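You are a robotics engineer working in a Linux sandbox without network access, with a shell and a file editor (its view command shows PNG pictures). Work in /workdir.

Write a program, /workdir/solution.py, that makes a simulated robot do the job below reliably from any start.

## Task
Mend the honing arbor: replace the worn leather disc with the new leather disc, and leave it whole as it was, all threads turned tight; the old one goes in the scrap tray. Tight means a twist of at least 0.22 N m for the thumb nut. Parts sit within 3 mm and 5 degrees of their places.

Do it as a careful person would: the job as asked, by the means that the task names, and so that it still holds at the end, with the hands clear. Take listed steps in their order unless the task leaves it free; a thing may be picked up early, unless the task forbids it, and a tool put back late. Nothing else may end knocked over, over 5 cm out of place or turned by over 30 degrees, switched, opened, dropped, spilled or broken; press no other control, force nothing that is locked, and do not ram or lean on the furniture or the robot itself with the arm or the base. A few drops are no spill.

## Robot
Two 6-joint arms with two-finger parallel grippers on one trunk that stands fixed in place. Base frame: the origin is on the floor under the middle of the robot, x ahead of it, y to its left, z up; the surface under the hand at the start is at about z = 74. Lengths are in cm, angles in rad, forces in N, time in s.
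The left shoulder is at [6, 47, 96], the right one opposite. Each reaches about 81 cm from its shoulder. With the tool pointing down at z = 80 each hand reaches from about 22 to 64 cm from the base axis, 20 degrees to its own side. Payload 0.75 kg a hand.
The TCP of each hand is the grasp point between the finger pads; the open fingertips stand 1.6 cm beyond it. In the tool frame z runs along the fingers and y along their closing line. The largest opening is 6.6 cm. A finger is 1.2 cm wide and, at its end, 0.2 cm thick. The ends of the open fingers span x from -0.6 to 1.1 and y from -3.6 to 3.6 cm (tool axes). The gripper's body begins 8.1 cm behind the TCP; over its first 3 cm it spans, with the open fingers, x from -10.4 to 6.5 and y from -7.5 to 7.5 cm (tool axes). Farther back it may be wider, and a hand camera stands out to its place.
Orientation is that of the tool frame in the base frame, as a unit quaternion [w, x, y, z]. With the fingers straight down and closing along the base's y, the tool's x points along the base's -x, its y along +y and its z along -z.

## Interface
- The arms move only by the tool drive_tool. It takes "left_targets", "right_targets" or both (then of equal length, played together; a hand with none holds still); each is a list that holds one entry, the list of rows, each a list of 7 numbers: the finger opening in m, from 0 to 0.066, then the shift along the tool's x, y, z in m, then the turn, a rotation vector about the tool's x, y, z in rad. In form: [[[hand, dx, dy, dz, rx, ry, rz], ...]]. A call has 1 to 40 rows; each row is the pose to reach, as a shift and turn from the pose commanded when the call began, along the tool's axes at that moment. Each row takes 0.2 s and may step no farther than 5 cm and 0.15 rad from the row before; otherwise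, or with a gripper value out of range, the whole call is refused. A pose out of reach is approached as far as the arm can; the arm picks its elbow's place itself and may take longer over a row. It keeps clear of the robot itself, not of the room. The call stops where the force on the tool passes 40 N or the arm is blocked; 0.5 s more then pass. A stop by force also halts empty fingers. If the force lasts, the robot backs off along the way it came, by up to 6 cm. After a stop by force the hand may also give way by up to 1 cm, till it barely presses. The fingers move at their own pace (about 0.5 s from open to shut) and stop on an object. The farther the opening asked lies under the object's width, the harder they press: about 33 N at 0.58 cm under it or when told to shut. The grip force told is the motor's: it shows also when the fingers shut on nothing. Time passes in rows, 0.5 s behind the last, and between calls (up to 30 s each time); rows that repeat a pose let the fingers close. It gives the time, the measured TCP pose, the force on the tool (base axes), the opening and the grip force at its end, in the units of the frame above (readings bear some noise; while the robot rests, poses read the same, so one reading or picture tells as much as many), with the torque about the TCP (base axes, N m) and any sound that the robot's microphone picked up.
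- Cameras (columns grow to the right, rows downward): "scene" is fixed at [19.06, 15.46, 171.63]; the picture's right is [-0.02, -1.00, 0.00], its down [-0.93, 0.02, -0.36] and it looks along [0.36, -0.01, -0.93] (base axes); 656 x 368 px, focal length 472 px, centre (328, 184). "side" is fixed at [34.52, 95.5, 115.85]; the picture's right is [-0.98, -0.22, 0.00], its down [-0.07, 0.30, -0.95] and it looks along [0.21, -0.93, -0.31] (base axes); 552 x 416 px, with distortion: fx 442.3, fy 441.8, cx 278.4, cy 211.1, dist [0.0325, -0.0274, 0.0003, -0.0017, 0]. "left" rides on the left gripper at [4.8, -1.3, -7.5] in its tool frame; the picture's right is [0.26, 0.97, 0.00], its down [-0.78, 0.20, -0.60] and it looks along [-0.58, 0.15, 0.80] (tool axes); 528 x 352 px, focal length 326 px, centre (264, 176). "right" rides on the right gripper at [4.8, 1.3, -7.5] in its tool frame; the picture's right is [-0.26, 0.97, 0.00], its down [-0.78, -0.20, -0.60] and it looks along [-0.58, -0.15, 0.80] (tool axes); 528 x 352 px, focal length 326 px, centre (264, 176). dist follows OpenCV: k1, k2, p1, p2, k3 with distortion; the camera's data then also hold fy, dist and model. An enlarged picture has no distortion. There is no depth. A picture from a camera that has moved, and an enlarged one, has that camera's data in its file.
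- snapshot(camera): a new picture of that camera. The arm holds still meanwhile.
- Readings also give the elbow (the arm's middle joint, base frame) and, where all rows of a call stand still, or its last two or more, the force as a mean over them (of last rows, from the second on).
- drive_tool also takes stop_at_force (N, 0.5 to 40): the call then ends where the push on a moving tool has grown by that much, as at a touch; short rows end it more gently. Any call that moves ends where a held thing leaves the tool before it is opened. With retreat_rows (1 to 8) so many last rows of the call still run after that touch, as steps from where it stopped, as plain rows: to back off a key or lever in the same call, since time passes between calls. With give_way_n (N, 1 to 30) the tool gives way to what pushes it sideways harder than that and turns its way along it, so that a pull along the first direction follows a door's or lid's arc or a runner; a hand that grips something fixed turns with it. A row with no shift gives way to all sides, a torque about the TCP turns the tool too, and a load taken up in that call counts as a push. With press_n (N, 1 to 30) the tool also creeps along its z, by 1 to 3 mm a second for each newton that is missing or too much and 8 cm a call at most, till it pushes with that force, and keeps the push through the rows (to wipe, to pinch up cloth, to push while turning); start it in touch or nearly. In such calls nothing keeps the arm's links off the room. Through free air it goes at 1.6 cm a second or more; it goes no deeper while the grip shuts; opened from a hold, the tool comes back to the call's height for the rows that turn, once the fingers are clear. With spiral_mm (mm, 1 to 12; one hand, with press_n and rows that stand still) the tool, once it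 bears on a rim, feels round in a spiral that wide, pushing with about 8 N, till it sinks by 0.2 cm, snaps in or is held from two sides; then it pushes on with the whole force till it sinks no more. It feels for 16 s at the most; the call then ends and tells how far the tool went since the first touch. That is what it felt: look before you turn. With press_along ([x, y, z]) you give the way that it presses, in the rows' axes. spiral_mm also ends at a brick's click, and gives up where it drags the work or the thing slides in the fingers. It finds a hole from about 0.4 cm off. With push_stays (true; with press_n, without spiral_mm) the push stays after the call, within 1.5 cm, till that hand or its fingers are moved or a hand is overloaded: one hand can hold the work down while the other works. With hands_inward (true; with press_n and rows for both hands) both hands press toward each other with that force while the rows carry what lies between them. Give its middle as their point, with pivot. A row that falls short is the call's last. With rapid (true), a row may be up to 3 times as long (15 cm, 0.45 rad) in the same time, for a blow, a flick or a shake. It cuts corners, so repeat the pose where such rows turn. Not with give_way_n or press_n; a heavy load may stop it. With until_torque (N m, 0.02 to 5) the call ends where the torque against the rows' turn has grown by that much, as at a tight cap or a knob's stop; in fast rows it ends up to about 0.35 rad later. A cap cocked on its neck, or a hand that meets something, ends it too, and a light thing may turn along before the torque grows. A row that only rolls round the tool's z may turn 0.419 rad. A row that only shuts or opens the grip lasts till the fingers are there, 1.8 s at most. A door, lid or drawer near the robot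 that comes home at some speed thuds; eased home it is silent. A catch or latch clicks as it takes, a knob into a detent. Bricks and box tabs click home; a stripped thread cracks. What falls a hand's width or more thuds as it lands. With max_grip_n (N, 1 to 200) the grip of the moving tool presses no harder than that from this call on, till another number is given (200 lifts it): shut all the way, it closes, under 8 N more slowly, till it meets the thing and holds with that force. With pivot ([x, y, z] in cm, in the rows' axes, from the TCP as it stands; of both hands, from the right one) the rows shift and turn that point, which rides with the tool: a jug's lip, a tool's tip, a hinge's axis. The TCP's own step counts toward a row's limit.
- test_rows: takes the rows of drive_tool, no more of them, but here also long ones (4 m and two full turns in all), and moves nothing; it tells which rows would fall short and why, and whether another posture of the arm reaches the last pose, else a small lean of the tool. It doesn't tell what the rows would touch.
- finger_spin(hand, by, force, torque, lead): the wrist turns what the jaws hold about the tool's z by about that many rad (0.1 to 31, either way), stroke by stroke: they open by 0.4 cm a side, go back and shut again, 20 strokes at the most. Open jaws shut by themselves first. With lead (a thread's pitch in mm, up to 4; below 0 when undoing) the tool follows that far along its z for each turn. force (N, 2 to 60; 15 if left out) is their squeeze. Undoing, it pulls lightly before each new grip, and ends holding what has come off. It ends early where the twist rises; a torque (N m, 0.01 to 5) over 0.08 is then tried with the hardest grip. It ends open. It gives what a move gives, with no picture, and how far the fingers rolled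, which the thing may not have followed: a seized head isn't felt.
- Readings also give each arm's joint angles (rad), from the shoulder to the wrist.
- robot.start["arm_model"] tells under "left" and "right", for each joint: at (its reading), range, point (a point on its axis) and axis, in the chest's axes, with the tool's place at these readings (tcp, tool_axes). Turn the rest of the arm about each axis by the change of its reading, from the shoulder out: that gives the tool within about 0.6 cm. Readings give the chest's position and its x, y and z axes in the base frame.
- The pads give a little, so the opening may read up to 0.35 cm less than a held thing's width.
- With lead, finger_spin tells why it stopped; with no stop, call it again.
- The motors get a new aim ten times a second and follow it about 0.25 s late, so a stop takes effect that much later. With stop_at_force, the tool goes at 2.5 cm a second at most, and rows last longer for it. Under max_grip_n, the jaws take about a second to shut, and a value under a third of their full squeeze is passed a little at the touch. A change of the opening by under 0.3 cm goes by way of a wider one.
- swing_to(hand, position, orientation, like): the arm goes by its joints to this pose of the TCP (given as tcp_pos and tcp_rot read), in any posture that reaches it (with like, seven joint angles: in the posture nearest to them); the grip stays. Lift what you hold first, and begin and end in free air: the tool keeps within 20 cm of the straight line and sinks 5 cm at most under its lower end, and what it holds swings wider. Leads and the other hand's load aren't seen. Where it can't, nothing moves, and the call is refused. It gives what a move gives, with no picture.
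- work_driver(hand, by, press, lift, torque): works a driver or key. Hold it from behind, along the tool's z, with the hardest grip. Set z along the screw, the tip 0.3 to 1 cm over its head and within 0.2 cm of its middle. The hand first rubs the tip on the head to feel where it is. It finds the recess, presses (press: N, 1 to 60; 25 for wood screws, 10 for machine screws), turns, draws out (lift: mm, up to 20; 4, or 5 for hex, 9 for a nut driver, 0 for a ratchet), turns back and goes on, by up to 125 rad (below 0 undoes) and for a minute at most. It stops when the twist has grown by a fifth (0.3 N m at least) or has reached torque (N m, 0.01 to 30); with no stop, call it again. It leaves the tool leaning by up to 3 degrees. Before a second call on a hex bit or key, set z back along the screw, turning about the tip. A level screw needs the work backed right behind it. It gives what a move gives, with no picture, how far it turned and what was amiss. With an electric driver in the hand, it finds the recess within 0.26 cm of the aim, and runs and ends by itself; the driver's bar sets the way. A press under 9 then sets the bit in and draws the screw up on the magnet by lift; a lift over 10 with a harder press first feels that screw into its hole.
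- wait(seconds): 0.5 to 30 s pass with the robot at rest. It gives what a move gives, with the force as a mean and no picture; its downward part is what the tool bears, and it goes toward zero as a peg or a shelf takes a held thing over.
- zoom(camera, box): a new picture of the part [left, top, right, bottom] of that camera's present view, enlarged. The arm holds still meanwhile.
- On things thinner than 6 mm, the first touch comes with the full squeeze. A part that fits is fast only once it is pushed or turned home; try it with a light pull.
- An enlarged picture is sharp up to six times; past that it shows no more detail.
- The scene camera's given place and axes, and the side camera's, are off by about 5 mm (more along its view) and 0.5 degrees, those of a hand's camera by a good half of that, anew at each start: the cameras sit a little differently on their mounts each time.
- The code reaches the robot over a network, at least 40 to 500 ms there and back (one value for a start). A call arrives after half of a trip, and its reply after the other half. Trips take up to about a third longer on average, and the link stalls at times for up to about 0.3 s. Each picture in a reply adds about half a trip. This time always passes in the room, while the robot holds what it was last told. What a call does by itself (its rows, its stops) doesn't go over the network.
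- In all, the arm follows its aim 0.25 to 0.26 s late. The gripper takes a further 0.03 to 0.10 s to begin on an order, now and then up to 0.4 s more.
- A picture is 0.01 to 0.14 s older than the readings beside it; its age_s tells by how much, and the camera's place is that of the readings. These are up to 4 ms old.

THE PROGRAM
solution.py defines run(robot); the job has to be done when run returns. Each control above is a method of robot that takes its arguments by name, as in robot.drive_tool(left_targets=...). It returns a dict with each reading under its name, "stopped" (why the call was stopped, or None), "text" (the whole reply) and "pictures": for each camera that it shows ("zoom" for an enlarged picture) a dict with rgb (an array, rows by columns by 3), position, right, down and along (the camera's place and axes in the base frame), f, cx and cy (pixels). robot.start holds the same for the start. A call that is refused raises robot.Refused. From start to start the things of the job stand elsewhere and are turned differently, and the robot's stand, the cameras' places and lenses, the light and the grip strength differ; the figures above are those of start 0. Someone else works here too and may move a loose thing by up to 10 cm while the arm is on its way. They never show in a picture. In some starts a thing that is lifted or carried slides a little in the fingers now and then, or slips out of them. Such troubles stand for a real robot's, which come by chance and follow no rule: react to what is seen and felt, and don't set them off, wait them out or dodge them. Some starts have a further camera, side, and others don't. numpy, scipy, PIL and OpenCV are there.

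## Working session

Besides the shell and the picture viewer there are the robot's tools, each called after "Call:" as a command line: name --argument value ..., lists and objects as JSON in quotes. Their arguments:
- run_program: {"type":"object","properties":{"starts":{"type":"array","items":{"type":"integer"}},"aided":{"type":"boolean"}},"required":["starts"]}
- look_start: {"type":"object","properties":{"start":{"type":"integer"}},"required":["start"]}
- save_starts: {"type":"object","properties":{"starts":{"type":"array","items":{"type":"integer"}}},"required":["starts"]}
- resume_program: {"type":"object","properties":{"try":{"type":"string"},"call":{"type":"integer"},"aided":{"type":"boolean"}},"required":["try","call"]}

Start 0 reads:
time: 0.0
left_tcp_pos: [29.44, 33.56, 114.03]
left_tcp_rot: [-0.003, 0.0, 1.0, 0.003]
left_wrist_force: [0.3, 0.0, 1.3]
left_moment: [-0.04, 0.05, -0.01]
left_gripper_width: 6.6
left_gripper_force: 0.1
left_joint angles: [0.522, -0.257, 0.0, 1.576, -0.002, 1.831, 0.52]
left_elbow: [4.62, 47.91, 126.58]
right_tcp_pos: [28.99, 0.26, 104.4]
right_tcp_rot: [-0.004, -0.001, 1.0, -0.006]
right_wrist_force: [-0.3, -0.1, -0.3]
right_moment: [-0.02, -0.04, 0.02]
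right_gripper_width: 6.61
right_gripper_force: 0.1
right_joint angles: [1.117, 0.74, 0.0, 0.482, 0.0, 1.934, 1.115]
right_elbow: [17.08, -25.04, 113.96]
chest position: [0.0, -0.01, 95.99]
chest axes: [[1.0, 0.0004, 0.0], [-0.0004, 1.0, 0.0], [0.0, 0.0, 1.0]]
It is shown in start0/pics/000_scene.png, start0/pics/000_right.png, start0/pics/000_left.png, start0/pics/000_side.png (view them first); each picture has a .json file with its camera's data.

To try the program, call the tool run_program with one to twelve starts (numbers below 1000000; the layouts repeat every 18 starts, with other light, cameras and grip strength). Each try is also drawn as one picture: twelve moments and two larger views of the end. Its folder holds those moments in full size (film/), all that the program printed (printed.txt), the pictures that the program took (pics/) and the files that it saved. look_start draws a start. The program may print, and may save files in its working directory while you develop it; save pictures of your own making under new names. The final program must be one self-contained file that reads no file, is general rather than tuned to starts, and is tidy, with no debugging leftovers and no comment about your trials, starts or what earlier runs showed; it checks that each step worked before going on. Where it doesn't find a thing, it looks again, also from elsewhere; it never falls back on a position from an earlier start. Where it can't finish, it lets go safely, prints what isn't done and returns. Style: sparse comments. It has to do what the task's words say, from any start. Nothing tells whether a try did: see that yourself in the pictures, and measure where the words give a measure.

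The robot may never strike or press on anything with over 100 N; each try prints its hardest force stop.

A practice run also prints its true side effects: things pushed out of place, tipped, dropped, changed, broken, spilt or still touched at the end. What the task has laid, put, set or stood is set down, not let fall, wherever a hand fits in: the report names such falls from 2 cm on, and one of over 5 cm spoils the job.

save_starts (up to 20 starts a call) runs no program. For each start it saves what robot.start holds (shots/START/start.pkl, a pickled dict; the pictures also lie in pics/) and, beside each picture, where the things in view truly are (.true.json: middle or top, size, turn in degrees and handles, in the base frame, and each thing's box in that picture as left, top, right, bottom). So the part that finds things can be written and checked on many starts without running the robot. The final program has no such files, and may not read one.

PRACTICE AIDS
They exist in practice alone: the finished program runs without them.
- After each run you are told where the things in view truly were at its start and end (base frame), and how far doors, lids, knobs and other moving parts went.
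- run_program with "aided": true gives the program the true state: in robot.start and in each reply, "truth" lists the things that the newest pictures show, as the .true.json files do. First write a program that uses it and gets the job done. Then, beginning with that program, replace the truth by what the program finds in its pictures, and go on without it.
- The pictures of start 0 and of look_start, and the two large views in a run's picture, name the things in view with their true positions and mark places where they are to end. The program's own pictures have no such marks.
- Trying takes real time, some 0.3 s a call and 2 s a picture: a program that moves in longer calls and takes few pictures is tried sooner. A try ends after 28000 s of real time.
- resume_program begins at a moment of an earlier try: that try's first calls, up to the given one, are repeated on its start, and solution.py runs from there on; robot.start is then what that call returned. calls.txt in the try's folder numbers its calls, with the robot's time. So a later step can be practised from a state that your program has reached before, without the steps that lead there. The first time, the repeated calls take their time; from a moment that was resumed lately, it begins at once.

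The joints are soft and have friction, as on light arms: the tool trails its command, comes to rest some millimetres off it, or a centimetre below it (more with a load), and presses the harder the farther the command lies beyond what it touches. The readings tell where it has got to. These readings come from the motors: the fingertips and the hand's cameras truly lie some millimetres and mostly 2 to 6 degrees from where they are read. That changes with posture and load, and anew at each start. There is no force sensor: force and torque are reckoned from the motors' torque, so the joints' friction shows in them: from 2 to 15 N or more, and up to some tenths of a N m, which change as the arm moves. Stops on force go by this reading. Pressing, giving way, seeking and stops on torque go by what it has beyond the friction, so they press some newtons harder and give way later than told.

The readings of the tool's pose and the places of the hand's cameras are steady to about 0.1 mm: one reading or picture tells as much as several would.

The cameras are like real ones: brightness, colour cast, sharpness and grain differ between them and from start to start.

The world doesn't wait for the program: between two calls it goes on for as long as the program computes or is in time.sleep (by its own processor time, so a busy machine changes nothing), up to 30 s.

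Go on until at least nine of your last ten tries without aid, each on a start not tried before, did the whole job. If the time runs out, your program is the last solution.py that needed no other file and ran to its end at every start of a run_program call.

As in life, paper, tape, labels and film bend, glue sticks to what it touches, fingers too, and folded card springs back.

```bash
cd /workdir; ls -laR . | head -50; cat start0/pics/*.json; nproc; free -g
```

```text
.:
total 16
drwxr-xr-x  4 agent agent 4096 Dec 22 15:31 .
drwxr-xr-x 22 root  root  4096 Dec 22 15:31 ..
drwxr-xr-x  2 agent agent 4096 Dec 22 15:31 pics
drwxr-xr-x  3 agent agent 4096 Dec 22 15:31 start0

./pics:
total 8
drwxr-xr-x 2 agent agent 4096 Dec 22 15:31 .
drwxr-xr-x 4 agent agent 4096 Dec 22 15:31 ..

./start0:
total 12
drwxr-xr-x 3 agent agent 4096 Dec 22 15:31 .
drwxr-xr-x 4 agent agent 4096 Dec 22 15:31 ..
drwxr-xr-x 2 agent agent 4096 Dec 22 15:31 pics

./start0/pics:
total 1092
drwxr-xr-x 2 agent agent   4096 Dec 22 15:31 .
drwxr-xr-x 3 agent agent   4096 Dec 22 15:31 ..
-rw-r--r-- 1 agent agent    195 Jan  1  1970 000_left.json
-rw-r--r-- 1 agent agent 223636 Jan  1  1970 000_left.png
-rw-r--r-- 1 agent agent    197 Jan  1  1970 000_right.json
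-rw-r--r-- 1 agent agent 217763 Jan  1  1970 000_right.png
-rw-r--r-- 1 agent agent    197 Jan  1  1970 000_scene.json
-rw-r--r-- 1 agent agent 346690 Jan  1  1970 000_scene.png
-rw-r--r-- 1 agent agent    274 Jan  1  1970 000_side.json
-rw-r--r-- 1 agent agent 295153 Jan  1  1970 000_side.png
{"position": [24.64, 32.3, 121.46], "right": [-0.2551, 0.9669, 0.0087], "down": [0.7793, 0.2003, 0.5938], "along": [0.5724, 0.1582, -0.8046], "f": 326.3, "cx": 264.0, "cy": 176.0, "age_s": 0.047}{"position": [24.19, 1.78, 111.99], "right": [0.2541, 0.9671, -0.0122], "down": [0.7792, -0.1973, 0.5948], "along": [0.5728, -0.1607, -0.8038], "f": 326.3, "cx": 264.0, "cy": 176.0, "age_s": 0.047}{"position": [19.06, 15.46, 171.63], "right": [-0.0238, -0.9997, 0.0], "down": [-0.9341, 0.0223, -0.3563], "along": [0.3562, -0.0085, -0.9344], "f": 472.1, "cx": 328.0, "cy": 184.0, "age_s": 0.071}{"position": [34.52, 95.5, 115.85], "right": [-0.9764, -0.2158, 0.0], "down": [-0.066, 0.2987, -0.9521], "along": [0.2055, -0.9296, -0.3059], "f": 442.3, "cx": 278.4, "cy": 211.1, "fy": 441.8, "dist": [0.0325, -0.0274, 0.0003, -0.0017, 0], "model": "radial", "age_s": 0.099}2
               total        used        free      shared  buff/cache   available
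Mem:               3           0           3           0           0           3
Swap:              0           0           0
```

View /workdir/start0/pics/000_scene.png

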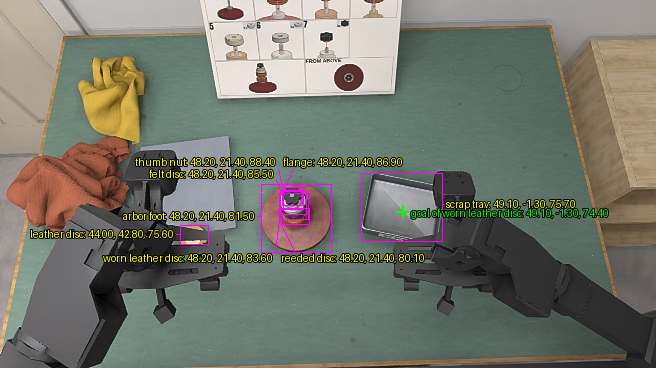

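View /workdir/start0/pics/000_right.png

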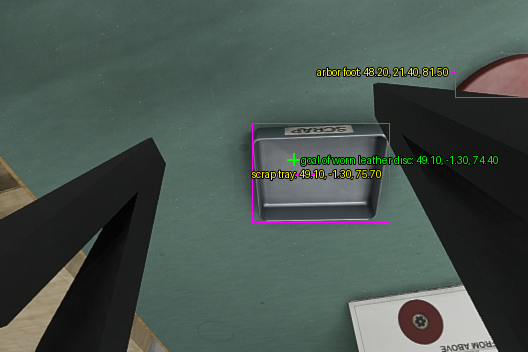

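View /workdir/start0/pics/000_left.png

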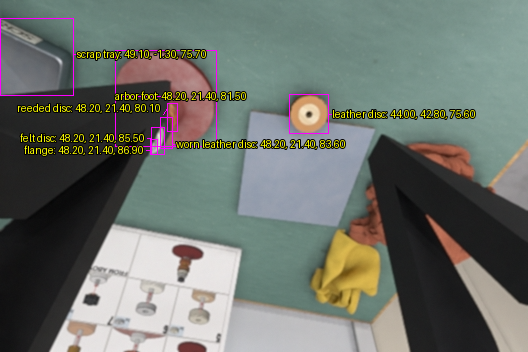

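View /workdir/start0/pics/000_side.png

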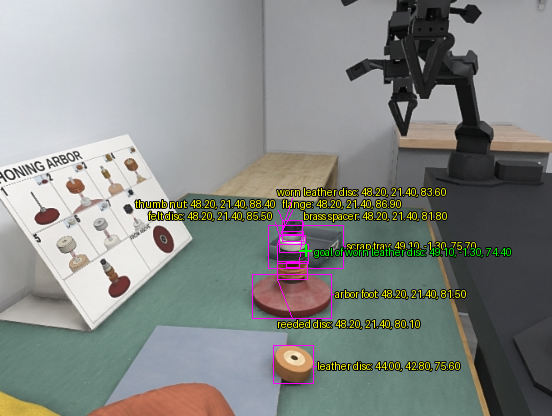

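Call:
save_starts --starts '[0,1,2,3,4,5,6,7,8,9,10,11,12,13,14,15,16,17]'

```text
shots/0: start.pkl, pics/000_scene.true.json, pics/000_right.true.json, pics/000_left.true.json, pics/000_side.true.json
shots/1: start.pkl, pics/000_scene.true.json, pics/000_right.true.json, pics/000_left.true.json, pics/000_side.true.json
shots/2: start.pkl, pics/000_scene.true.json, pics/000_right.true.json, pics/000_left.true.json, pics/000_side.true.json
shots/3: start.pkl, pics/000_scene.true.json, pics/000_right.true.json, pics/000_left.true.json, pics/000_side.true.json
shots/4: start.pkl, pics/000_scene.true.json, pics/000_right.true.json, pics/000_left.true.json, pics/000_side.true.json
shots/5: start.pkl, pics/000_scene.true.json, pics/000_right.true.json, pics/000_left.true.json, pics/000_side.true.json
shots/6: start.pkl, pics/000_scene.true.json, pics/000_right.true.json, pics/000_left.true.json, pics/000_side.true.json
shots/7: start.pkl, pics/000_scene.true.json, pics/000_right.true.json, pics/000_left.true.json, pics/000_side.true.json
shots/8: start.pkl, pics/000_scene.true.json, pics/000_right.true.json, pics/000_left.true.json, pics/000_side.true.json
shots/9: start.pkl, pics/000_scene.true.json, pics/000_right.true.json, pics/000_left.true.json, pics/000_side.true.json
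shots/10: start.pkl, pics/000_scene.true.json, pics/000_right.true.json, pics/000_left.true.json, pics/000_side.true.json
shots/11: start.pkl, pics/000_scene.true.json, pics/000_right.true.json, pics/000_left.true.json, pics/000_side.true.json
shots/12: start.pkl, pics/000_scene.true.json, pics/000_right.true.json, pics/000_left.true.json, pics/000_side.true.json
shots/13: start.pkl, pics/000_scene.true.json, pics/000_right.true.json, pics/000_left.true.json, pics/000_side.true.json
shots/14: start.pkl, pics/000_scene.true.json, pics/000_right.true.json, pics/000_left.true.json, pics/000_side.true.json
shots/15: start.pkl, pics/000_scene.true.json, pics/000_right.true.json, pics/000_left.true.json, pics/000_side.true.json
shots/16: start.pkl, pics/000_scene.true.json, pics/000_right.true.json, pics/000_left.true.json, pics/000_side.true.json
shots/17: start.pkl, pics/000_scene.true.json, pics/000_right.true.json, pics/000_left.true.json, pics/000_side.true.json
```

```bash
cd /workdir; ls shots/0 shots/0/pics; cat shots/0/pics/000_scene.true.json; echo; cat shots/0/pics/000_side.true.json; echo; python3 -c "
import pickle
s=pickle.load(open('shots/0/start.pkl','rb'))
for k,v in s.items():
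    if k=='pictures':
        for c,p in v.items(): print(c,{a:(b if a!='rgb' else b.shape) for a,b in p.items()})
    else: print(k,':',v)
"; python3 -c "import cv2,scipy,numpy;print(cv2.__version__,scipy.__version__,numpy.__version__)"; pip list 2>/dev/null; which gcc g++ cc
```

```text
shots/0:
pics
start.pkl

shots/0/pics:
000_left.json
000_left.png
000_left.true.json
000_right.json
000_right.png
000_right.true.json
000_scene.json
000_scene.png
000_scene.true.json
000_side.json
000_side.png
000_side.true.json
{"time_s": 0.0, "things": [{"name": "arbor foot", "centre": [48.2, 21.4, 81.5], "size": [15.0, 15.0, 14.9], "yaw": -91.0, "tilt": 0, "foot_top_z": [74.0, 88.9], "box": [261, 184, 331, 252]}, {"name": "reeded disc", "centre": [48.2, 21.4, 80.1], "size": [5.8, 5.8, 1.8], "yaw": -91.0, "tilt": 0, "foot_top_z": [79.2, 81.0], "box": [281, 208, 309, 224]}, {"name": "brass spacer", "centre": [48.2, 21.4, 81.8], "size": [2.4, 2.4, 1.6], "yaw": -91.0, "tilt": 0, "foot_top_z": [81.0, 82.6]}, {"name": "leather disc", "centre": [44.0, 42.8, 75.6], "size": [5.6, 5.6, 2.0], "yaw": 67.0, "tilt": 13, "foot_top_z": [73.8, 77.4], "box": [180, 225, 208, 244]}, {"name": "felt disc", "centre": [48.2, 21.4, 85.5], "size": [4.8, 4.8, 1.8], "yaw": -91.0, "tilt": 0, "foot_top_z": [84.6, 86.4], "box": [280, 190, 306, 214]}, {"name": "flange", "centre": [48.2, 21.4, 86.9], "size": [3.8, 3.8, 1.1], "yaw": -91.0, "tilt": 0, "foot_top_z": [86.4, 87.5], "box": [283, 191, 303, 209]}, {"name": "thumb nut", "centre": [48.2, 21.4, 88.4], "size": [3.4, 3.4, 1.8], "yaw": -91.0, "tilt": 0, "foot_top_z": [87.5, 89.3], "box": [282, 187, 302, 205]}, {"name": "worn leather disc", "centre": [48.2, 21.4, 83.6], "size": [5.6, 5.6, 2.0], "yaw": -91.0, "tilt": 0, "foot_top_z": [82.6, 84.6], "box": [279, 193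, 308, 219]}, {"name": "scrap tray", "top": [49.1, -1.3, 74.4], "size": [15.4, 12.4], "yaw": -104.0}, {"name": "scrap tray", "centre": [49.1, -1.3, 75.7], "size": [16.0, 13.0, 3.5], "yaw": -104.0, "tilt": 0, "foot_top_z": [74.0, 77.5], "box": [361, 173, 442, 241]}]}
{"time_s": 0.0, "things": [{"name": "arbor foot", "centre": [48.2, 21.4, 81.5], "size": [15.0, 15.0, 14.9], "yaw": -91.0, "tilt": 0, "foot_top_z": [74.0, 88.9], "box": [252, 274, 331, 318]}, {"name": "reeded disc", "centre": [48.2, 21.4, 80.1], "size": [5.8, 5.8, 1.8], "yaw": -91.0, "tilt": 0, "foot_top_z": [79.2, 81.0], "box": [277, 261, 307, 279]}, {"name": "brass spacer", "centre": [48.2, 21.4, 81.8], "size": [2.4, 2.4, 1.6], "yaw": -91.0, "tilt": 0, "foot_top_z": [81.0, 82.6], "box": [286, 262, 299, 267]}, {"name": "leather disc", "centre": [44.0, 42.8, 75.6], "size": [5.6, 5.6, 2.0], "yaw": 67.0, "tilt": 13, "foot_top_z": [73.8, 77.4], "box": [273, 345, 313, 383]}, {"name": "felt disc", "centre": [48.2, 21.4, 85.5], "size": [4.8, 4.8, 1.8], "yaw": -91.0, "tilt": 0, "foot_top_z": [84.6, 86.4], "box": [279, 235, 305, 252]}, {"name": "flange", "centre": [48.2, 21.4, 86.9], "size": [3.8, 3.8, 1.1], "yaw": -91.0, "tilt": 0, "foot_top_z": [86.4, 87.5], "box": [282, 231, 303, 241]}, {"name": "thumb nut", "centre": [48.2, 21.4, 88.4], "size": [3.4, 3.4, 1.8], "yaw": -91.0, "tilt": 0, "foot_top_z": [87.5, 89.3], "box": [282, 220, 302, 234]}, {"name": "worn leather disc", "centre": [48.2, 21.4, 83.6], "size": [5.6, 5.6, 2.0], "yaw": -91.0, "tilt": 0, "foot_top_z": [82.6, 84.6], "box": [277, 244, 308, 263]}, {"name": "scrap tray", "top": [49.1, -1.3, 74.4], "size": [15.4, 12.4], "yaw": -104.0}, {"name": "scrap tray", "centre": [49.1, -1.3, 75.7], "size": [16.0, 13.0, 3.5], "yaw": -104.0, "tilt": 0, "foot_top_z": [74.0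, 77.5], "box": [268, 225, 343, 268]}]}
stopped : None
text : time: 0.0
left_tcp_pos: [29.44, 33.56, 114.03]
left_tcp_rot: [-0.003, 0.0, 1.0, 0.003]
left_wrist_force: [0.3, 0.0, 1.3]
left_moment: [-0.04, 0.05, -0.01]
left_gripper_width: 6.6
left_gripper_force: 0.1
left_joint angles: [0.522, -0.257, 0.0, 1.576, -0.002, 1.831, 0.52]
left_elbow: [4.62, 47.91, 126.58]
right_tcp_pos: [28.99, 0.26, 104.4]
right_tcp_rot: [-0.004, -0.001, 1.0, -0.006]
right_wrist_force: [-0.3, -0.1, -0.3]
right_moment: [-0.02, -0.04, 0.02]
right_gripper_width: 6.61
right_gripper_force: 0.1
right_joint angles: [1.117, 0.74, 0.0, 0.482, 0.0, 1.934, 1.115]
right_elbow: [17.08, -25.04, 113.96]
chest position: [0.0, -0.01, 95.99]
chest axes: [[1.0, 0.0004, 0.0], [-0.0004, 1.0, 0.0], [0.0, 0.0, 1.0]]
time : 0.0
left_tcp_pos : [29.44, 33.56, 114.03]
left_tcp_rot : [-0.003, 0.0, 1.0, 0.003]
left_wrist_force : [0.3, 0.0, 1.3]
left_moment : [-0.04, 0.05, -0.01]
left_gripper_width : 6.6
left_gripper_force : 0.1
left_joint angles : [0.522, -0.257, 0.0, 1.576, -0.002, 1.831, 0.52]
left_elbow : [4.62, 47.91, 126.58]
right_tcp_pos : [28.99, 0.26, 104.4]
right_tcp_rot : [-0.004, -0.001, 1.0, -0.006]
right_wrist_force : [-0.3, -0.1, -0.3]
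right_moment : [-0.02, -0.04, 0.02]
right_gripper_width : 6.61
right_gripper_force : 0.1
right_joint angles : [1.117, 0.74, 0.0, 0.482, 0.0, 1.934, 1.115]
right_elbow : [17.08, -25.04, 113.96]
chest position : [0.0, -0.01, 95.99]
chest axes : [[1.0, 0.0004, 0.0], [-0.0004, 1.0, 0.0], [0.0, 0.0, 1.0]]
scene {'position': array([ 19.06,  15.46, 171.63]), 'right': array([-0.0238, -0.9997,  0.    ]), 'down': array([-0.9341,  0.0223, -0.3563]), 'along': array([ 0.3562, -0.0085, -0.9344]), 'f': 472.1, 'cx': 328.0, 'cy': 184.0, 'age_s': 0.071, 'rgb': (368, 656, 3)}
right {'position': array([ 24.19,   1.78, 111.99]), 'right': array([ 0.2541,  0.9671, -0.0122]), 'down': array([ 0.7792, -0.1973,  0.5948]), 'along': array([ 0.5728, -0.1607, -0.8038]), 'f': 326.3, 'cx': 264.0, 'cy': 176.0, 'age_s': 0.047, 'rgb': (352, 528, 3)}
left {'position': array([ 24.64,  32.3 , 121.46]), 'right': array([-0.2551,  0.9669,  0.0087]), 'down': array([0.7793, 0.2003, 0.5938]), 'along': array([ 0.5724,  0.1582, -0.8046]), 'f': 326.3, 'cx': 264.0, 'cy': 176.0, 'age_s': 0.047, 'rgb': (352, 528, 3)}
side {'position': array([ 34.52,  95.5 , 115.85]), 'right': array([-0.9764, -0.2158,  0.    ]), 'down': array([-0.066 ,  0.2987, -0.9521]), 'along': array([ 0.2055, -0.9296, -0.3059]), 'f': 442.3, 'cx': 278.4, 'cy': 211.1, 'fy': 441.8, 'dist': array([ 0.0325, -0.0274,  0.0003, -0.0017,  0.    ]), 'model': 'radial', 'age_s': 0.099, 'rgb': (416, 552, 3)}
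arm_model : {'left': {'at': [0.52203, -0.25621, 0.0, 1.57551, -0.00157, 1.83155, 0.52028], 'range': [[-3.05433, 3.05433], [-1.81514, 1.22173], [0.0, 0.0], [0.03491, 3.10669], [-3.05433, 3.05433], [-1.8326, 2.19911], [-3.05433, 3.05433]], 'point': [[6.0, 47.0, -4.8], [6.0, 47.0, 0.0], [6.0, 47.0, 0.0], [4.4, 47.92, 30.53], [21.19, 38.26, 35.51], [29.59, 33.43, 38.0], [29.51, 33.49, 27.53]], 'axis': [[0.0, 0.0, -1.0], [0.4986, 0.8668, 0.0], [0.0, 0.0, 0.0], [0.4986, 0.8668, 0.0], [-0.8395, 0.4829, -0.249], [0.4983, 0.867, 0.0014], [0.0072, -0.0058, 1.0]], 'slides': [False, False, False, False, False, False, False], 'tcp': [29.45, 33.55, 18.03], 'tool_axes': [[-1.0, 0.0006, 0.0065], [0.0006, 1.0, 0.0058], [-0.0065, 0.0058, -1.0]]}, 'right': {'at': [1.11771, 0.74002, 0.0, 0.48241, 0.0007, 1.93382, 1.11527], 'range': [[-3.05433, 3.05433], [-1.81514, 1.22173], [0.0, 0.0], [0.03491, 3.10669], [-3.05433, 3.05433], [-1.8326, 2.19911], [-3.05433, 3.05433]], 'point': [[6.0, -47.0, -4.81], [6.0, -47.0, 0.0], [6.0, -47.0, 0.0], [16.78, -24.86, 18.14], [25.01, -7.96, 24.96], [29.13, 0.5, 28.38], [29.05, 0.36, 17.9]], 'axis': [[0.0, 0.0, 1.0], [-0.8991, 0.4378, 0.0], [0.0, 0.0, 0.0], [-0.8991, 0.4378, 0.0], [0.4115, 0.8451, 0.3413], [-0.8992, 0.4376, 0.0006], [-0.0069, -0.0129, -0.9999]], 'slides': [False, False, False, False, False, False, False], 'tcp': [28.99, 0.24, 8.4], 'tool_axes': [[-1.0, -0.0019, 0.0062], [-0.0019, 0.9999, -0.0129], [-0.0061, -0.0129, -0.9999]]}}
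4.12.0 1.16.1 2.3.5which: no gcc in (/usr/local/sbin:/usr/local/bin:/usr/sbin:/usr/bin:/sbin:/bin)
which: no g++ in (/usr/local/sbin:/usr/local/bin:/usr/sbin:/usr/bin:/sbin:/bin)
which: no cc in (/usr/local/sbin:/usr/local/bin:/usr/sbin:/usr/bin:/sbin:/bin)
```

```bash
cd /workdir; mkdir -p dev; cat > dev/ov.py <<'E'
import pickle,json,glob,numpy as np,cv2
for i in range(18):
    s=pickle.load(open(f'shots/{i}/start.pkl','rb'))
    th={}
    for f in glob.glob(f'shots/{i}/pics/*.true.json'):
        for t in json.load(open(f))['things']:
            if 'centre' in t: th[t['name']]=t
    print('--',i,list(s['pictures']),s['left_tcp_pos'],s['right_tcp_pos'],s['chest position'],s['pictures']['scene']['position'],s['pictures']['scene']['f'],s['pictures']['left']['f'])
    for n,t in sorted(th.items(),key=lambda a:a[1]['centre'][2]): print('   ',n,t['centre'],t['size'],t['yaw'],t['tilt'],t['foot_top_z'])
for cam in ['scene','side','left','right']:
    ims=[]
    for i in range(18):
        s=pickle.load(open(f'shots/{i}/start.pkl','rb'))
        im=s['pictures'][cam]['rgb'][...,::-1].copy() if cam in s['pictures'] else np.zeros_like(ims[0])
        if ims: im=cv2.resize(im,ims[0].shape[1::-1])
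        cv2.putText(im,str(i),(5,25),0,1,(0,255,255),2); ims.append(im)
    for k in range(2):
        cv2.imwrite(f'dev/{cam}{k}.png',np.vstack([np.hstack(ims[9*k+3*r:9*k+3*r+3]) for r in range(3)]))
E
python3 dev/ov.py
```

```text
-- 0 ['scene', 'right', 'left', 'side'] [29.44, 33.56, 114.03] [28.99, 0.26, 104.4] [0.0, -0.01, 95.99] [ 19.06  15.46 171.63] 472.1 326.3
    leather disc [44.0, 42.8, 75.6] [5.6, 5.6, 2.0] 67.0 13 [73.8, 77.4]
    scrap tray [49.1, -1.3, 75.7] [16.0, 13.0, 3.5] -104.0 0 [74.0, 77.5]
    reeded disc [48.2, 21.4, 80.1] [5.8, 5.8, 1.8] -91.0 0 [79.2, 81.0]
    arbor foot [48.2, 21.4, 81.5] [15.0, 15.0, 14.9] -91.0 0 [74.0, 88.9]
    brass spacer [48.2, 21.4, 81.8] [2.4, 2.4, 1.6] -91.0 0 [81.0, 82.6]
    worn leather disc [48.2, 21.4, 83.6] [5.6, 5.6, 2.0] -91.0 0 [82.6, 84.6]
    felt disc [48.2, 21.4, 85.5] [4.8, 4.8, 1.8] -91.0 0 [84.6, 86.4]
    flange [48.2, 21.4, 86.9] [3.8, 3.8, 1.1] -91.0 0 [86.4, 87.5]
    thumb nut [48.2, 21.4, 88.4] [3.4, 3.4, 1.8] -91.0 0 [87.5, 89.3]
-- 1 ['scene', 'right', 'left', 'side'] [29.4, 19.83, 112.81] [28.57, -4.83, 104.44] [0.01, -0.02, 96.0] [ 36.1  -44.35 161.43] 444.6 326.3
    scrap tray [49.9, -13.3, 75.7] [16.0, 13.0, 3.5] -95.0 0 [74.0, 77.5]
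    leather disc [54.0, 40.4, 75.9] [5.6, 5.6, 2.0] -35.0 0 [74.9, 76.9]
    reeded disc [43.4, 12.3, 80.1] [5.8, 5.8, 1.8] -61.0 0 [79.2, 81.0]
    arbor foot [43.4, 12.3, 81.5] [15.0, 15.0, 14.9] -61.0 0 [74.0, 88.9]
    brass spacer [43.4, 12.3, 81.8] [2.4, 2.4, 1.6] -61.0 0 [81.0, 82.6]
    worn leather disc [43.4, 12.3, 83.6] [5.6, 5.6, 2.0] -61.0 0 [82.6, 84.6]
    felt disc [43.4, 12.3, 85.5] [4.8, 4.8, 1.8] -61.0 0 [84.6, 86.4]
    flange [43.4, 12.3, 86.9] [3.8, 3.8, 1.1] -61.0 0 [86.4, 87.5]
    thumb nut [43.4, 12.3, 88.4] [3.4, 3.4, 1.8] -61.0 0 [87.5, 89.3]
-- 2 ['scene', 'right', 'left', 'side'] [36.1, 40.26, 110.97] [28.92, -2.12, 104.41] [-0.01, -0.01, 95.99] [ 38.68  74.56 152.82] 505.5 326.3
    disc board [59.9, 42.0, 74.4] [20.0, 22.0, 0.9] -84.0 0 [74.0, 74.9]
    leather disc [59.1, 15.9, 75.0] [5.6, 5.6, 2.0] 6.0 0 [74.0, 76.0]
    scrap tray [55.1, -3.4, 75.7] [16.0, 13.0, 3.5] -121.0 0 [74.0, 77.5]
    reeded disc [44.7, 21.6, 80.1] [5.8, 5.8, 1.8] -89.0 0 [79.2, 81.0]
    arbor foot [44.7, 21.6, 81.5] [15.0, 15.0, 14.9] -89.0 0 [74.0, 88.9]
    brass spacer [44.7, 21.6, 81.8] [2.4, 2.4, 1.6] -89.0 0 [81.0, 82.6]
    worn leather disc [44.7, 21.6, 83.6] [5.6, 5.6, 2.0] -89.0 0 [82.6, 84.6]
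    felt disc [44.7, 21.6, 85.5] [4.8, 4.8, 1.8] -89.0 0 [84.6, 86.4]
    flange [44.7, 21.6, 86.9] [3.8, 3.8, 1.1] -89.0 0 [86.4, 87.5]
    thumb nut [44.7, 21.6, 88.4] [3.4, 3.4, 1.8] -89.0 0 [87.5, 89.3]
-- 3 ['scene', 'right', 'left', 'side'] [40.05, 24.74, 104.54] [28.26, -6.45, 104.43] [-0.01, 0.0, 96.01] [ 16.89   6.5  173.49] 492.7 326.3
    disc board [51.2, 36.6, 74.4] [20.0, 22.0, 0.9] -89.0 0 [74.0, 74.9]
    scrap tray [46.9, -7.9, 75.7] [16.0, 13.0, 3.5] -77.0 0 [74.0, 77.5]
    leather disc [49.6, 35.2, 75.9] [5.6, 5.6, 2.0] -143.0 0 [74.9, 76.9]
    reeded disc [45.6, 11.4, 80.1] [5.8, 5.8, 1.8] -89.0 0 [79.2, 81.0]
    arbor foot [45.6, 11.4, 81.5] [15.0, 15.0, 14.9] -89.0 0 [74.0, 88.9]
    brass spacer [45.6, 11.4, 81.8] [2.4, 2.4, 1.6] -89.0 0 [81.0, 82.6]
    worn leather disc [45.6, 11.4, 83.6] [5.6, 5.6, 2.0] -89.0 0 [82.6, 84.6]
    felt disc [45.6, 11.4, 85.5] [4.8, 4.8, 1.8] -89.0 0 [84.6, 86.4]
    flange [45.6, 11.4, 86.9] [3.8, 3.8, 1.1] -89.0 0 [86.4, 87.5]
    arbor leaflet [78.1, 15.3, 87.3] [42.0, 19.3, 26.5] -93.0 0 [74.0, 100.5]
    thumb nut [45.6, 11.4, 88.4] [3.4, 3.4, 1.8] -89.0 0 [87.5, 89.3]
-- 4 ['scene', 'right', 'left', 'side'] [29.62, 19.51, 113.44] [28.61, -4.75, 104.48] [0.03, 0.01, 95.99] [ 15.09  -2.19 210.76] 505.5 326.3
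    scrap tray [54.7, -8.6, 75.7] [16.0, 13.0, 3.5] -89.0 0 [74.0, 77.5]
    leather disc [57.5, 28.8, 75.9] [5.6, 5.6, 2.0] 151.0 0 [74.9, 76.9]
    reeded disc [45.6, 12.1, 80.1] [5.8, 5.8, 1.8] -76.0 0 [79.2, 81.0]
    arbor foot [45.6, 12.1, 81.5] [15.0, 15.0, 14.9] -76.0 0 [74.0, 88.9]
    brass spacer [45.6, 12.1, 81.8] [2.4, 2.4, 1.6] -76.0 0 [81.0, 82.6]
    worn leather disc [45.6, 12.1, 83.6] [5.6, 5.6, 2.0] -76.0 0 [82.6, 84.6]
    felt disc [45.6, 12.1, 85.5] [4.8, 4.8, 1.8] -76.0 0 [84.6, 86.4]
    flange [45.6, 12.1, 86.9] [3.8, 3.8, 1.1] -76.0 0 [86.4, 87.5]
    thumb nut [45.6, 12.1, 88.4] [3.4, 3.4, 1.8] -76.0 0 [87.5, 89.3]
-- 5 ['scene', 'right', 'left', 'side'] [35.16, 22.63, 107.61] [28.86, -2.55, 104.44] [0.01, 0.02, 96.0] [ 24.63 -49.46 149.82] 426.2 326.3
    disc board [51.5, 40.3, 74.4] [20.0, 22.0, 0.9] -97.0 0 [74.0, 74.9]
    scrap tray [50.1, -9.4, 75.7] [16.0, 13.0, 3.5] -77.0 0 [74.0, 77.5]
    leather disc [50.5, 42.3, 75.9] [5.6, 5.6, 2.0] 42.0 0 [74.9, 76.9]
    reeded disc [46.9, 15.9, 80.1] [5.8, 5.8, 1.8] -104.0 0 [79.2, 81.0]
    arbor foot [46.9, 15.9, 81.5] [15.0, 15.0, 14.9] -104.0 0 [74.0, 88.9]
    brass spacer [46.9, 15.9, 81.8] [2.4, 2.4, 1.6] -104.0 0 [81.0, 82.6]
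    worn leather disc [46.9, 15.9, 83.6] [5.6, 5.6, 2.0] -104.0 0 [82.6, 84.6]
    felt disc [46.9, 15.9, 85.5] [4.8, 4.8, 1.8] -104.0 0 [84.6, 86.4]
    flange [46.9, 15.9, 86.9] [3.8, 3.8, 1.1] -104.0 0 [86.4, 87.5]
    thumb nut [46.9, 15.9, 88.4] [3.4, 3.4, 1.8] -104.0 0 [87.5, 89.3]
-- 6 ['scene', 'right', 'left', 'side'] [29.99, 29.17, 111.36] [29.03, 0.82, 104.38] [0.0, 0.0, 96.01] [ 18.77  86.64 143.41] 407.7 326.3
    scrap tray [49.8, -2.4, 75.7] [16.0, 13.0, 3.5] -109.0 0 [74.0, 77.5]
    leather disc [47.4, 49.2, 75.9] [5.6, 5.6, 2.0] -141.0 0 [74.9, 76.9]
    reeded disc [47.7, 21.0, 80.1] [5.8, 5.8, 1.8] -74.0 0 [79.2, 81.0]
    arbor foot [47.7, 21.0, 81.5] [15.0, 15.0, 14.9] -74.0 0 [74.0, 88.9]
    brass spacer [47.7, 21.0, 81.8] [2.4, 2.4, 1.6] -74.0 0 [81.0, 82.6]
    worn leather disc [47.7, 21.0, 83.6] [5.6, 5.6, 2.0] -74.0 0 [82.6, 84.6]
    felt disc [47.7, 21.0, 85.5] [4.8, 4.8, 1.8] -74.0 0 [84.6, 86.4]
    flange [47.7, 21.0, 86.9] [3.8, 3.8, 1.1] -74.0 0 [86.4, 87.5]
    thumb nut [47.7, 21.0, 88.4] [3.4, 3.4, 1.8] -74.0 0 [87.5, 89.3]
-- 7 ['scene', 'right', 'left', 'side'] [36.54, 20.37, 104.58] [28.65, -4.69, 104.41] [-0.02, 0.01, 96.0] [ 29.4  -66.3  143.19] 441.9 326.3
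    disc board [54.5, 38.6, 74.4] [20.0, 22.0, 0.9] -74.0 0 [74.0, 74.9]
    leather disc [62.4, 15.7, 75.0] [5.6, 5.6, 2.0] 108.0 0 [74.0, 76.0]
    scrap tray [49.1, -13.6, 75.7] [16.0, 13.0, 3.5] -88.0 0 [74.0, 77.5]
    reeded disc [42.7, 10.9, 80.1] [5.8, 5.8, 1.8] -88.0 0 [79.2, 81.0]
    arbor foot [42.7, 10.9, 81.5] [15.0, 15.0, 14.9] -88.0 0 [74.0, 88.9]
    brass spacer [42.7, 10.9, 81.8] [2.4, 2.4, 1.6] -88.0 0 [81.0, 82.6]
    worn leather disc [42.7, 10.9, 83.6] [5.6, 5.6, 2.0] -88.0 0 [82.6, 84.6]
    felt disc [42.7, 10.9, 85.5] [4.8, 4.8, 1.8] -88.0 0 [84.6, 86.4]
    flange [42.7, 10.9, 86.9] [3.8, 3.8, 1.1] -88.0 0 [86.4, 87.5]
    thumb nut [42.7, 10.9, 88.4] [3.4, 3.4, 1.8] -88.0 0 [87.5, 89.3]
-- 8 ['scene', 'right', 'left', 'side'] [28.96, 20.44, 111.16] [28.71, -3.87, 104.4] [-0.0, 0.01, 96.01] [ 14.54  94.61 169.79] 505.5 326.3
    scrap tray [50.9, -12.1, 75.7] [16.0, 13.0, 3.5] -87.0 0 [74.0, 77.5]
    leather disc [40.7, 31.6, 75.8] [5.6, 5.6, 2.0] 48.0 17 [73.6, 77.9]
    reeded disc [44.0, 14.7, 80.1] [5.8, 5.8, 1.8] -91.0 0 [79.2, 81.0]
    arbor foot [44.0, 14.7, 81.5] [15.0, 15.0, 14.9] -91.0 0 [74.0, 88.9]
    brass spacer [44.0, 14.7, 81.8] [2.4, 2.4, 1.6] -91.0 0 [81.0, 82.6]
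    worn leather disc [44.0, 14.7, 83.6] [5.6, 5.6, 2.0] -91.0 0 [82.6, 84.6]
    felt disc [44.0, 14.7, 85.5] [4.8, 4.8, 1.8] -91.0 0 [84.6, 86.4]
    flange [44.0, 14.7, 86.9] [3.8, 3.8, 1.1] -91.0 0 [86.4, 87.5]
    thumb nut [44.0, 14.7, 88.4] [3.4, 3.4, 1.8] -91.0 0 [87.5, 89.3]
-- 9 ['scene', 'right', 'left', 'side'] [31.63, 15.97, 104.53] [27.3, -9.8, 109.63] [-0.01, 0.0, 95.98] [ 25.03  74.44 143.51] 396.9 326.3
    disc board [56.5, 31.0, 74.4] [20.0, 22.0, 0.9] -90.0 0 [74.0, 74.9]
    leather disc [47.5, 35.6, 75.9] [5.6, 5.6, 2.0] 117.0 0 [74.9, 76.9]
    reeded disc [47.4, 4.5, 80.1] [5.8, 5.8, 1.8] -60.0 0 [79.2, 81.0]
    arbor foot [47.4, 4.5, 81.5] [15.0, 15.0, 14.9] -60.0 0 [74.0, 88.9]
    brass spacer [47.4, 4.5, 81.8] [2.4, 2.4, 1.6] -60.0 0 [81.0, 82.6]
    worn leather disc [47.4, 4.5, 83.6] [5.6, 5.6, 2.0] -60.0 0 [82.6, 84.6]
    felt disc [47.4, 4.5, 85.5] [4.8, 4.8, 1.8] -60.0 0 [84.6, 86.4]
    flange [47.4, 4.5, 86.9] [3.8, 3.8, 1.1] -60.0 0 [86.4, 87.5]
    thumb nut [47.4, 4.5, 88.4] [3.4, 3.4, 1.8] -60.0 0 [87.5, 89.3]
-- 10 ['scene', 'right', 'left', 'side'] [38.28, 22.75, 104.56] [33.36, -11.89, 104.48] [-0.01, -0.01, 96.03] [ 15.37 115.74 155.87] 505.5 326.3
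    disc board [56.7, 37.3, 74.4] [20.0, 22.0, 0.9] -80.0 0 [74.0, 74.9]
    leather disc [51.5, 22.8, 75.0] [5.6, 5.6, 2.0] -102.0 0 [74.0, 76.0]
    scrap tray [55.5, -13.5, 75.7] [16.0, 13.0, 3.5] -95.0 0 [74.0, 77.5]
    reeded disc [46.8, 7.4, 80.1] [5.8, 5.8, 1.8] -43.0 0 [79.2, 81.0]
    arbor foot [46.8, 7.4, 81.5] [15.0, 15.0, 14.9] -43.0 0 [74.0, 88.9]
    brass spacer [46.8, 7.4, 81.8] [2.4, 2.4, 1.6] -43.0 0 [81.0, 82.6]
    worn leather disc [46.8, 7.4, 83.6] [5.6, 5.6, 2.0] -43.0 0 [82.6, 84.6]
    felt disc [46.8, 7.4, 85.5] [4.8, 4.8, 1.8] -43.0 0 [84.6, 86.4]
    flange [46.8, 7.4, 86.9] [3.8, 3.8, 1.1] -43.0 0 [86.4, 87.5]
    thumb nut [46.8, 7.4, 88.4] [3.4, 3.4, 1.8] -43.0 0 [87.5, 89.3]
-- 11 ['scene', 'right', 'left', 'side'] [33.83, 24.67, 104.62] [28.77, -3.39, 104.38] [-0.0, 0.02, 95.99] [ 10.78 126.19 210.19] 505.5 326.3
    disc board [51.4, 46.6, 74.4] [20.0, 22.0, 0.9] -90.0 0 [74.0, 74.9]
    scrap tray [49.2, -2.5, 75.7] [16.0, 13.0, 3.5] -92.0 0 [74.0, 77.5]
    leather disc [42.2, 48.6, 75.9] [5.6, 5.6, 2.0] 64.0 0 [74.9, 76.9]
    reeded disc [57.1, 18.8, 80.1] [5.8, 5.8, 1.8] -53.0 0 [79.2, 81.0]
    arbor foot [57.1, 18.8, 81.5] [15.0, 15.0, 14.9] -53.0 0 [74.0, 88.9]
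    brass spacer [57.1, 18.8, 81.8] [2.4, 2.4, 1.6] -53.0 0 [81.0, 82.6]
    worn leather disc [57.1, 18.8, 83.6] [5.6, 5.6, 2.0] -53.0 0 [82.6, 84.6]
    felt disc [57.1, 18.8, 85.5] [4.8, 4.8, 1.8] -53.0 0 [84.6, 86.4]
    flange [57.1, 18.8, 86.9] [3.8, 3.8, 1.1] -53.0 0 [86.4, 87.5]
    thumb nut [57.1, 18.8, 88.4] [3.4, 3.4, 1.8] -53.0 0 [87.5, 89.3]
-- 12 ['scene', 'right', 'left', 'side'] [31.22, 16.64, 110.51] [33.78, -10.58, 104.39] [0.0, 0.01, 96.0] [ 15.19  68.86 150.21] 413.3 326.3
    disc board [51.9, 31.6, 74.4] [20.0, 22.0, 0.9] -96.0 0 [74.0, 74.9]
    scrap tray [50.2, -16.1, 75.7] [16.0, 13.0, 3.5] -83.0 0 [74.0, 77.5]
    leather disc [42.1, 36.4, 75.9] [5.6, 5.6, 2.0] 44.0 0 [74.9, 76.9]
    reeded disc [42.2, 6.4, 80.1] [5.8, 5.8, 1.8] -150.0 0 [79.2, 81.0]
    arbor foot [42.2, 6.4, 81.5] [15.0, 15.0, 14.9] -150.0 0 [74.0, 88.9]
    brass spacer [42.2, 6.4, 81.8] [2.4, 2.4, 1.6] -150.0 0 [81.0, 82.6]
    worn leather disc [42.2, 6.4, 83.6] [5.6, 5.6, 2.0] -150.0 0 [82.6, 84.6]
    felt disc [42.2, 6.4, 85.5] [4.8, 4.8, 1.8] -150.0 0 [84.6, 86.4]
    flange [42.2, 6.4, 86.9] [3.8, 3.8, 1.1] -150.0 0 [86.4, 87.5]
    thumb nut [42.2, 6.4, 88.4] [3.4, 3.4, 1.8] -150.0 0 [87.5, 89.3]
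-- 13 ['scene', 'right', 'left', 'side'] [32.12, 14.94, 104.59] [27.39, -9.63, 110.21] [-0.0, 0.01, 96.0] [ 23.54  77.43 146.42] 388.2 326.3
    disc board [52.2, 40.7, 74.4] [20.0, 22.0, 0.9] -90.0 0 [74.0, 74.9]
    scrap tray [49.0, -14.0, 75.7] [16.0, 13.0, 3.5] -90.0 0 [74.0, 77.5]
    leather disc [40.6, 39.7, 75.8] [5.6, 5.6, 2.0] -46.0 18 [73.6, 77.9]
    reeded disc [43.8, 6.6, 80.1] [5.8, 5.8, 1.8] -47.0 0 [79.2, 81.0]
    arbor foot [43.8, 6.6, 81.5] [15.0, 15.0, 14.9] -47.0 0 [74.0, 88.9]
    brass spacer [43.8, 6.6, 81.8] [2.4, 2.4, 1.6] -47.0 0 [81.0, 82.6]
    worn leather disc [43.8, 6.6, 83.6] [5.6, 5.6, 2.0] -47.0 0 [82.6, 84.6]
    felt disc [43.8, 6.6, 85.5] [4.8, 4.8, 1.8] -47.0 0 [84.6, 86.4]
    flange [43.8, 6.6, 86.9] [3.8, 3.8, 1.1] -47.0 0 [86.4, 87.5]
    thumb nut [43.8, 6.6, 88.4] [3.4, 3.4, 1.8] -47.0 0 [87.5, 89.3]
-- 14 ['scene', 'right', 'left', 'side'] [31.93, 15.38, 104.52] [33.14, -12.44, 104.5] [0.01, -0.01, 95.99] [ 28.09 -16.05 173.15] 469.1 326.3
    disc board [52.3, 35.6, 74.4] [20.0, 22.0, 0.9] -96.0 0 [74.0, 74.9]
    scrap tray [50.8, -13.1, 75.7] [16.0, 13.0, 3.5] -101.0 0 [74.0, 77.5]
    leather disc [44.5, 32.8, 75.9] [5.6, 5.6, 2.0] 21.0 0 [74.9, 76.9]
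    reeded disc [51.4, 11.5, 80.1] [5.8, 5.8, 1.8] -126.0 0 [79.2, 81.0]
    arbor foot [51.4, 11.5, 81.5] [15.0, 15.0, 14.9] -126.0 0 [74.0, 88.9]
    brass spacer [51.4, 11.5, 81.8] [2.4, 2.4, 1.6] -126.0 0 [81.0, 82.6]
    worn leather disc [51.4, 11.5, 83.6] [5.6, 5.6, 2.0] -126.0 0 [82.6, 84.6]
    felt disc [51.4, 11.5, 85.5] [4.8, 4.8, 1.8] -126.0 0 [84.6, 86.4]
    flange [51.4, 11.5, 86.9] [3.8, 3.8, 1.1] -126.0 0 [86.4, 87.5]
    thumb nut [51.4, 11.5, 88.4] [3.4, 3.4, 1.8] -126.0 0 [87.5, 89.3]
-- 15 ['scene', 'right', 'left', 'side'] [33.35, 25.29, 107.09] [28.43, -5.61, 104.47] [0.01, -0.01, 96.03] [ 19.81 -50.26 144.22] 477.6 326.3
    leather disc [48.2, 32.1, 75.7] [5.6, 5.6, 2.0] -101.0 16 [73.8, 77.6]
    scrap tray [54.6, -8.2, 75.7] [16.0, 13.0, 3.5] -96.0 0 [74.0, 77.5]
    reeded disc [49.7, 11.8, 80.1] [5.8, 5.8, 1.8] -79.0 0 [79.2, 81.0]
    arbor foot [49.7, 11.8, 81.5] [15.0, 15.0, 14.9] -79.0 0 [74.0, 88.9]
    brass spacer [49.7, 11.8, 81.8] [2.4, 2.4, 1.6] -79.0 0 [81.0, 82.6]
    worn leather disc [49.7, 11.8, 83.6] [5.6, 5.6, 2.0] -79.0 0 [82.6, 84.6]
    felt disc [49.7, 11.8, 85.5] [4.8, 4.8, 1.8] -79.0 0 [84.6, 86.4]
    flange [49.7, 11.8, 86.9] [3.8, 3.8, 1.1] -79.0 0 [86.4, 87.5]
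    thumb nut [49.7, 11.8, 88.4] [3.4, 3.4, 1.8] -79.0 0 [87.5, 89.3]
-- 16 ['scene', 'right', 'left', 'side'] [32.29, 14.54, 104.57] [33.38, -11.82, 104.55] [-0.0, -0.02, 96.0] [ 42.49  39.15 174.88] 426.3 326.3
    disc board [52.3, 39.2, 74.4] [20.0, 22.0, 0.9] -85.0 0 [74.0, 74.9]
    scrap tray [50.9, -13.6, 75.7] [16.0, 13.0, 3.5] -90.0 0 [74.0, 77.5]
    leather disc [41.3, 35.6, 75.8] [5.6, 5.6, 2.0] -160.0 19 [73.8, 77.9]
    reeded disc [44.5, 7.2, 80.1] [5.8, 5.8, 1.8] -61.0 0 [79.2, 81.0]
    arbor foot [44.5, 7.2, 81.5] [15.0, 15.0, 14.9] -61.0 0 [74.0, 88.9]
    brass spacer [44.5, 7.2, 81.8] [2.4, 2.4, 1.6] -61.0 0 [81.0, 82.6]
    worn leather disc [44.5, 7.2, 83.6] [5.6, 5.6, 2.0] -61.0 0 [82.6, 84.6]
    felt disc [44.5, 7.2, 85.5] [4.8, 4.8, 1.8] -61.0 0 [84.6, 86.4]
    flange [44.5, 7.2, 86.9] [3.8, 3.8, 1.1] -61.0 0 [86.4, 87.5]
    thumb nut [44.5, 7.2, 88.4] [3.4, 3.4, 1.8] -61.0 0 [87.5, 89.3]
-- 17 ['scene', 'right', 'left', 'side'] [32.29, 14.45, 104.56] [27.95, -7.84, 109.27] [-0.0, 0.01, 96.0] [ 32.11 -59.76 145.95] 430.6 326.3
    disc board [56.5, 37.9, 74.4] [20.0, 22.0, 0.9] -90.0 0 [74.0, 74.9]
    scrap tray [55.5, -13.9, 75.7] [16.0, 13.0, 3.5] -80.0 0 [74.0, 77.5]
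    leather disc [60.5, 28.5, 75.9] [5.6, 5.6, 2.0] 77.0 0 [74.9, 76.9]
    reeded disc [48.2, 9.1, 80.1] [5.8, 5.8, 1.8] -120.0 0 [79.2, 81.0]
    arbor foot [48.2, 9.1, 81.5] [15.0, 15.0, 14.9] -120.0 0 [74.0, 88.9]
    brass spacer [48.2, 9.1, 81.8] [2.4, 2.4, 1.6] -120.0 0 [81.0, 82.6]
    worn leather disc [48.2, 9.1, 83.6] [5.6, 5.6, 2.0] -120.0 0 [82.6, 84.6]
    felt disc [48.2, 9.1, 85.5] [4.8, 4.8, 1.8] -120.0 0 [84.6, 86.4]
    flange [48.2, 9.1, 86.9] [3.8, 3.8, 1.1] -120.0 0 [86.4, 87.5]
    thumb nut [48.2, 9.1, 88.4] [3.4, 3.4, 1.8] -120.0 0 [87.5, 89.3]
```

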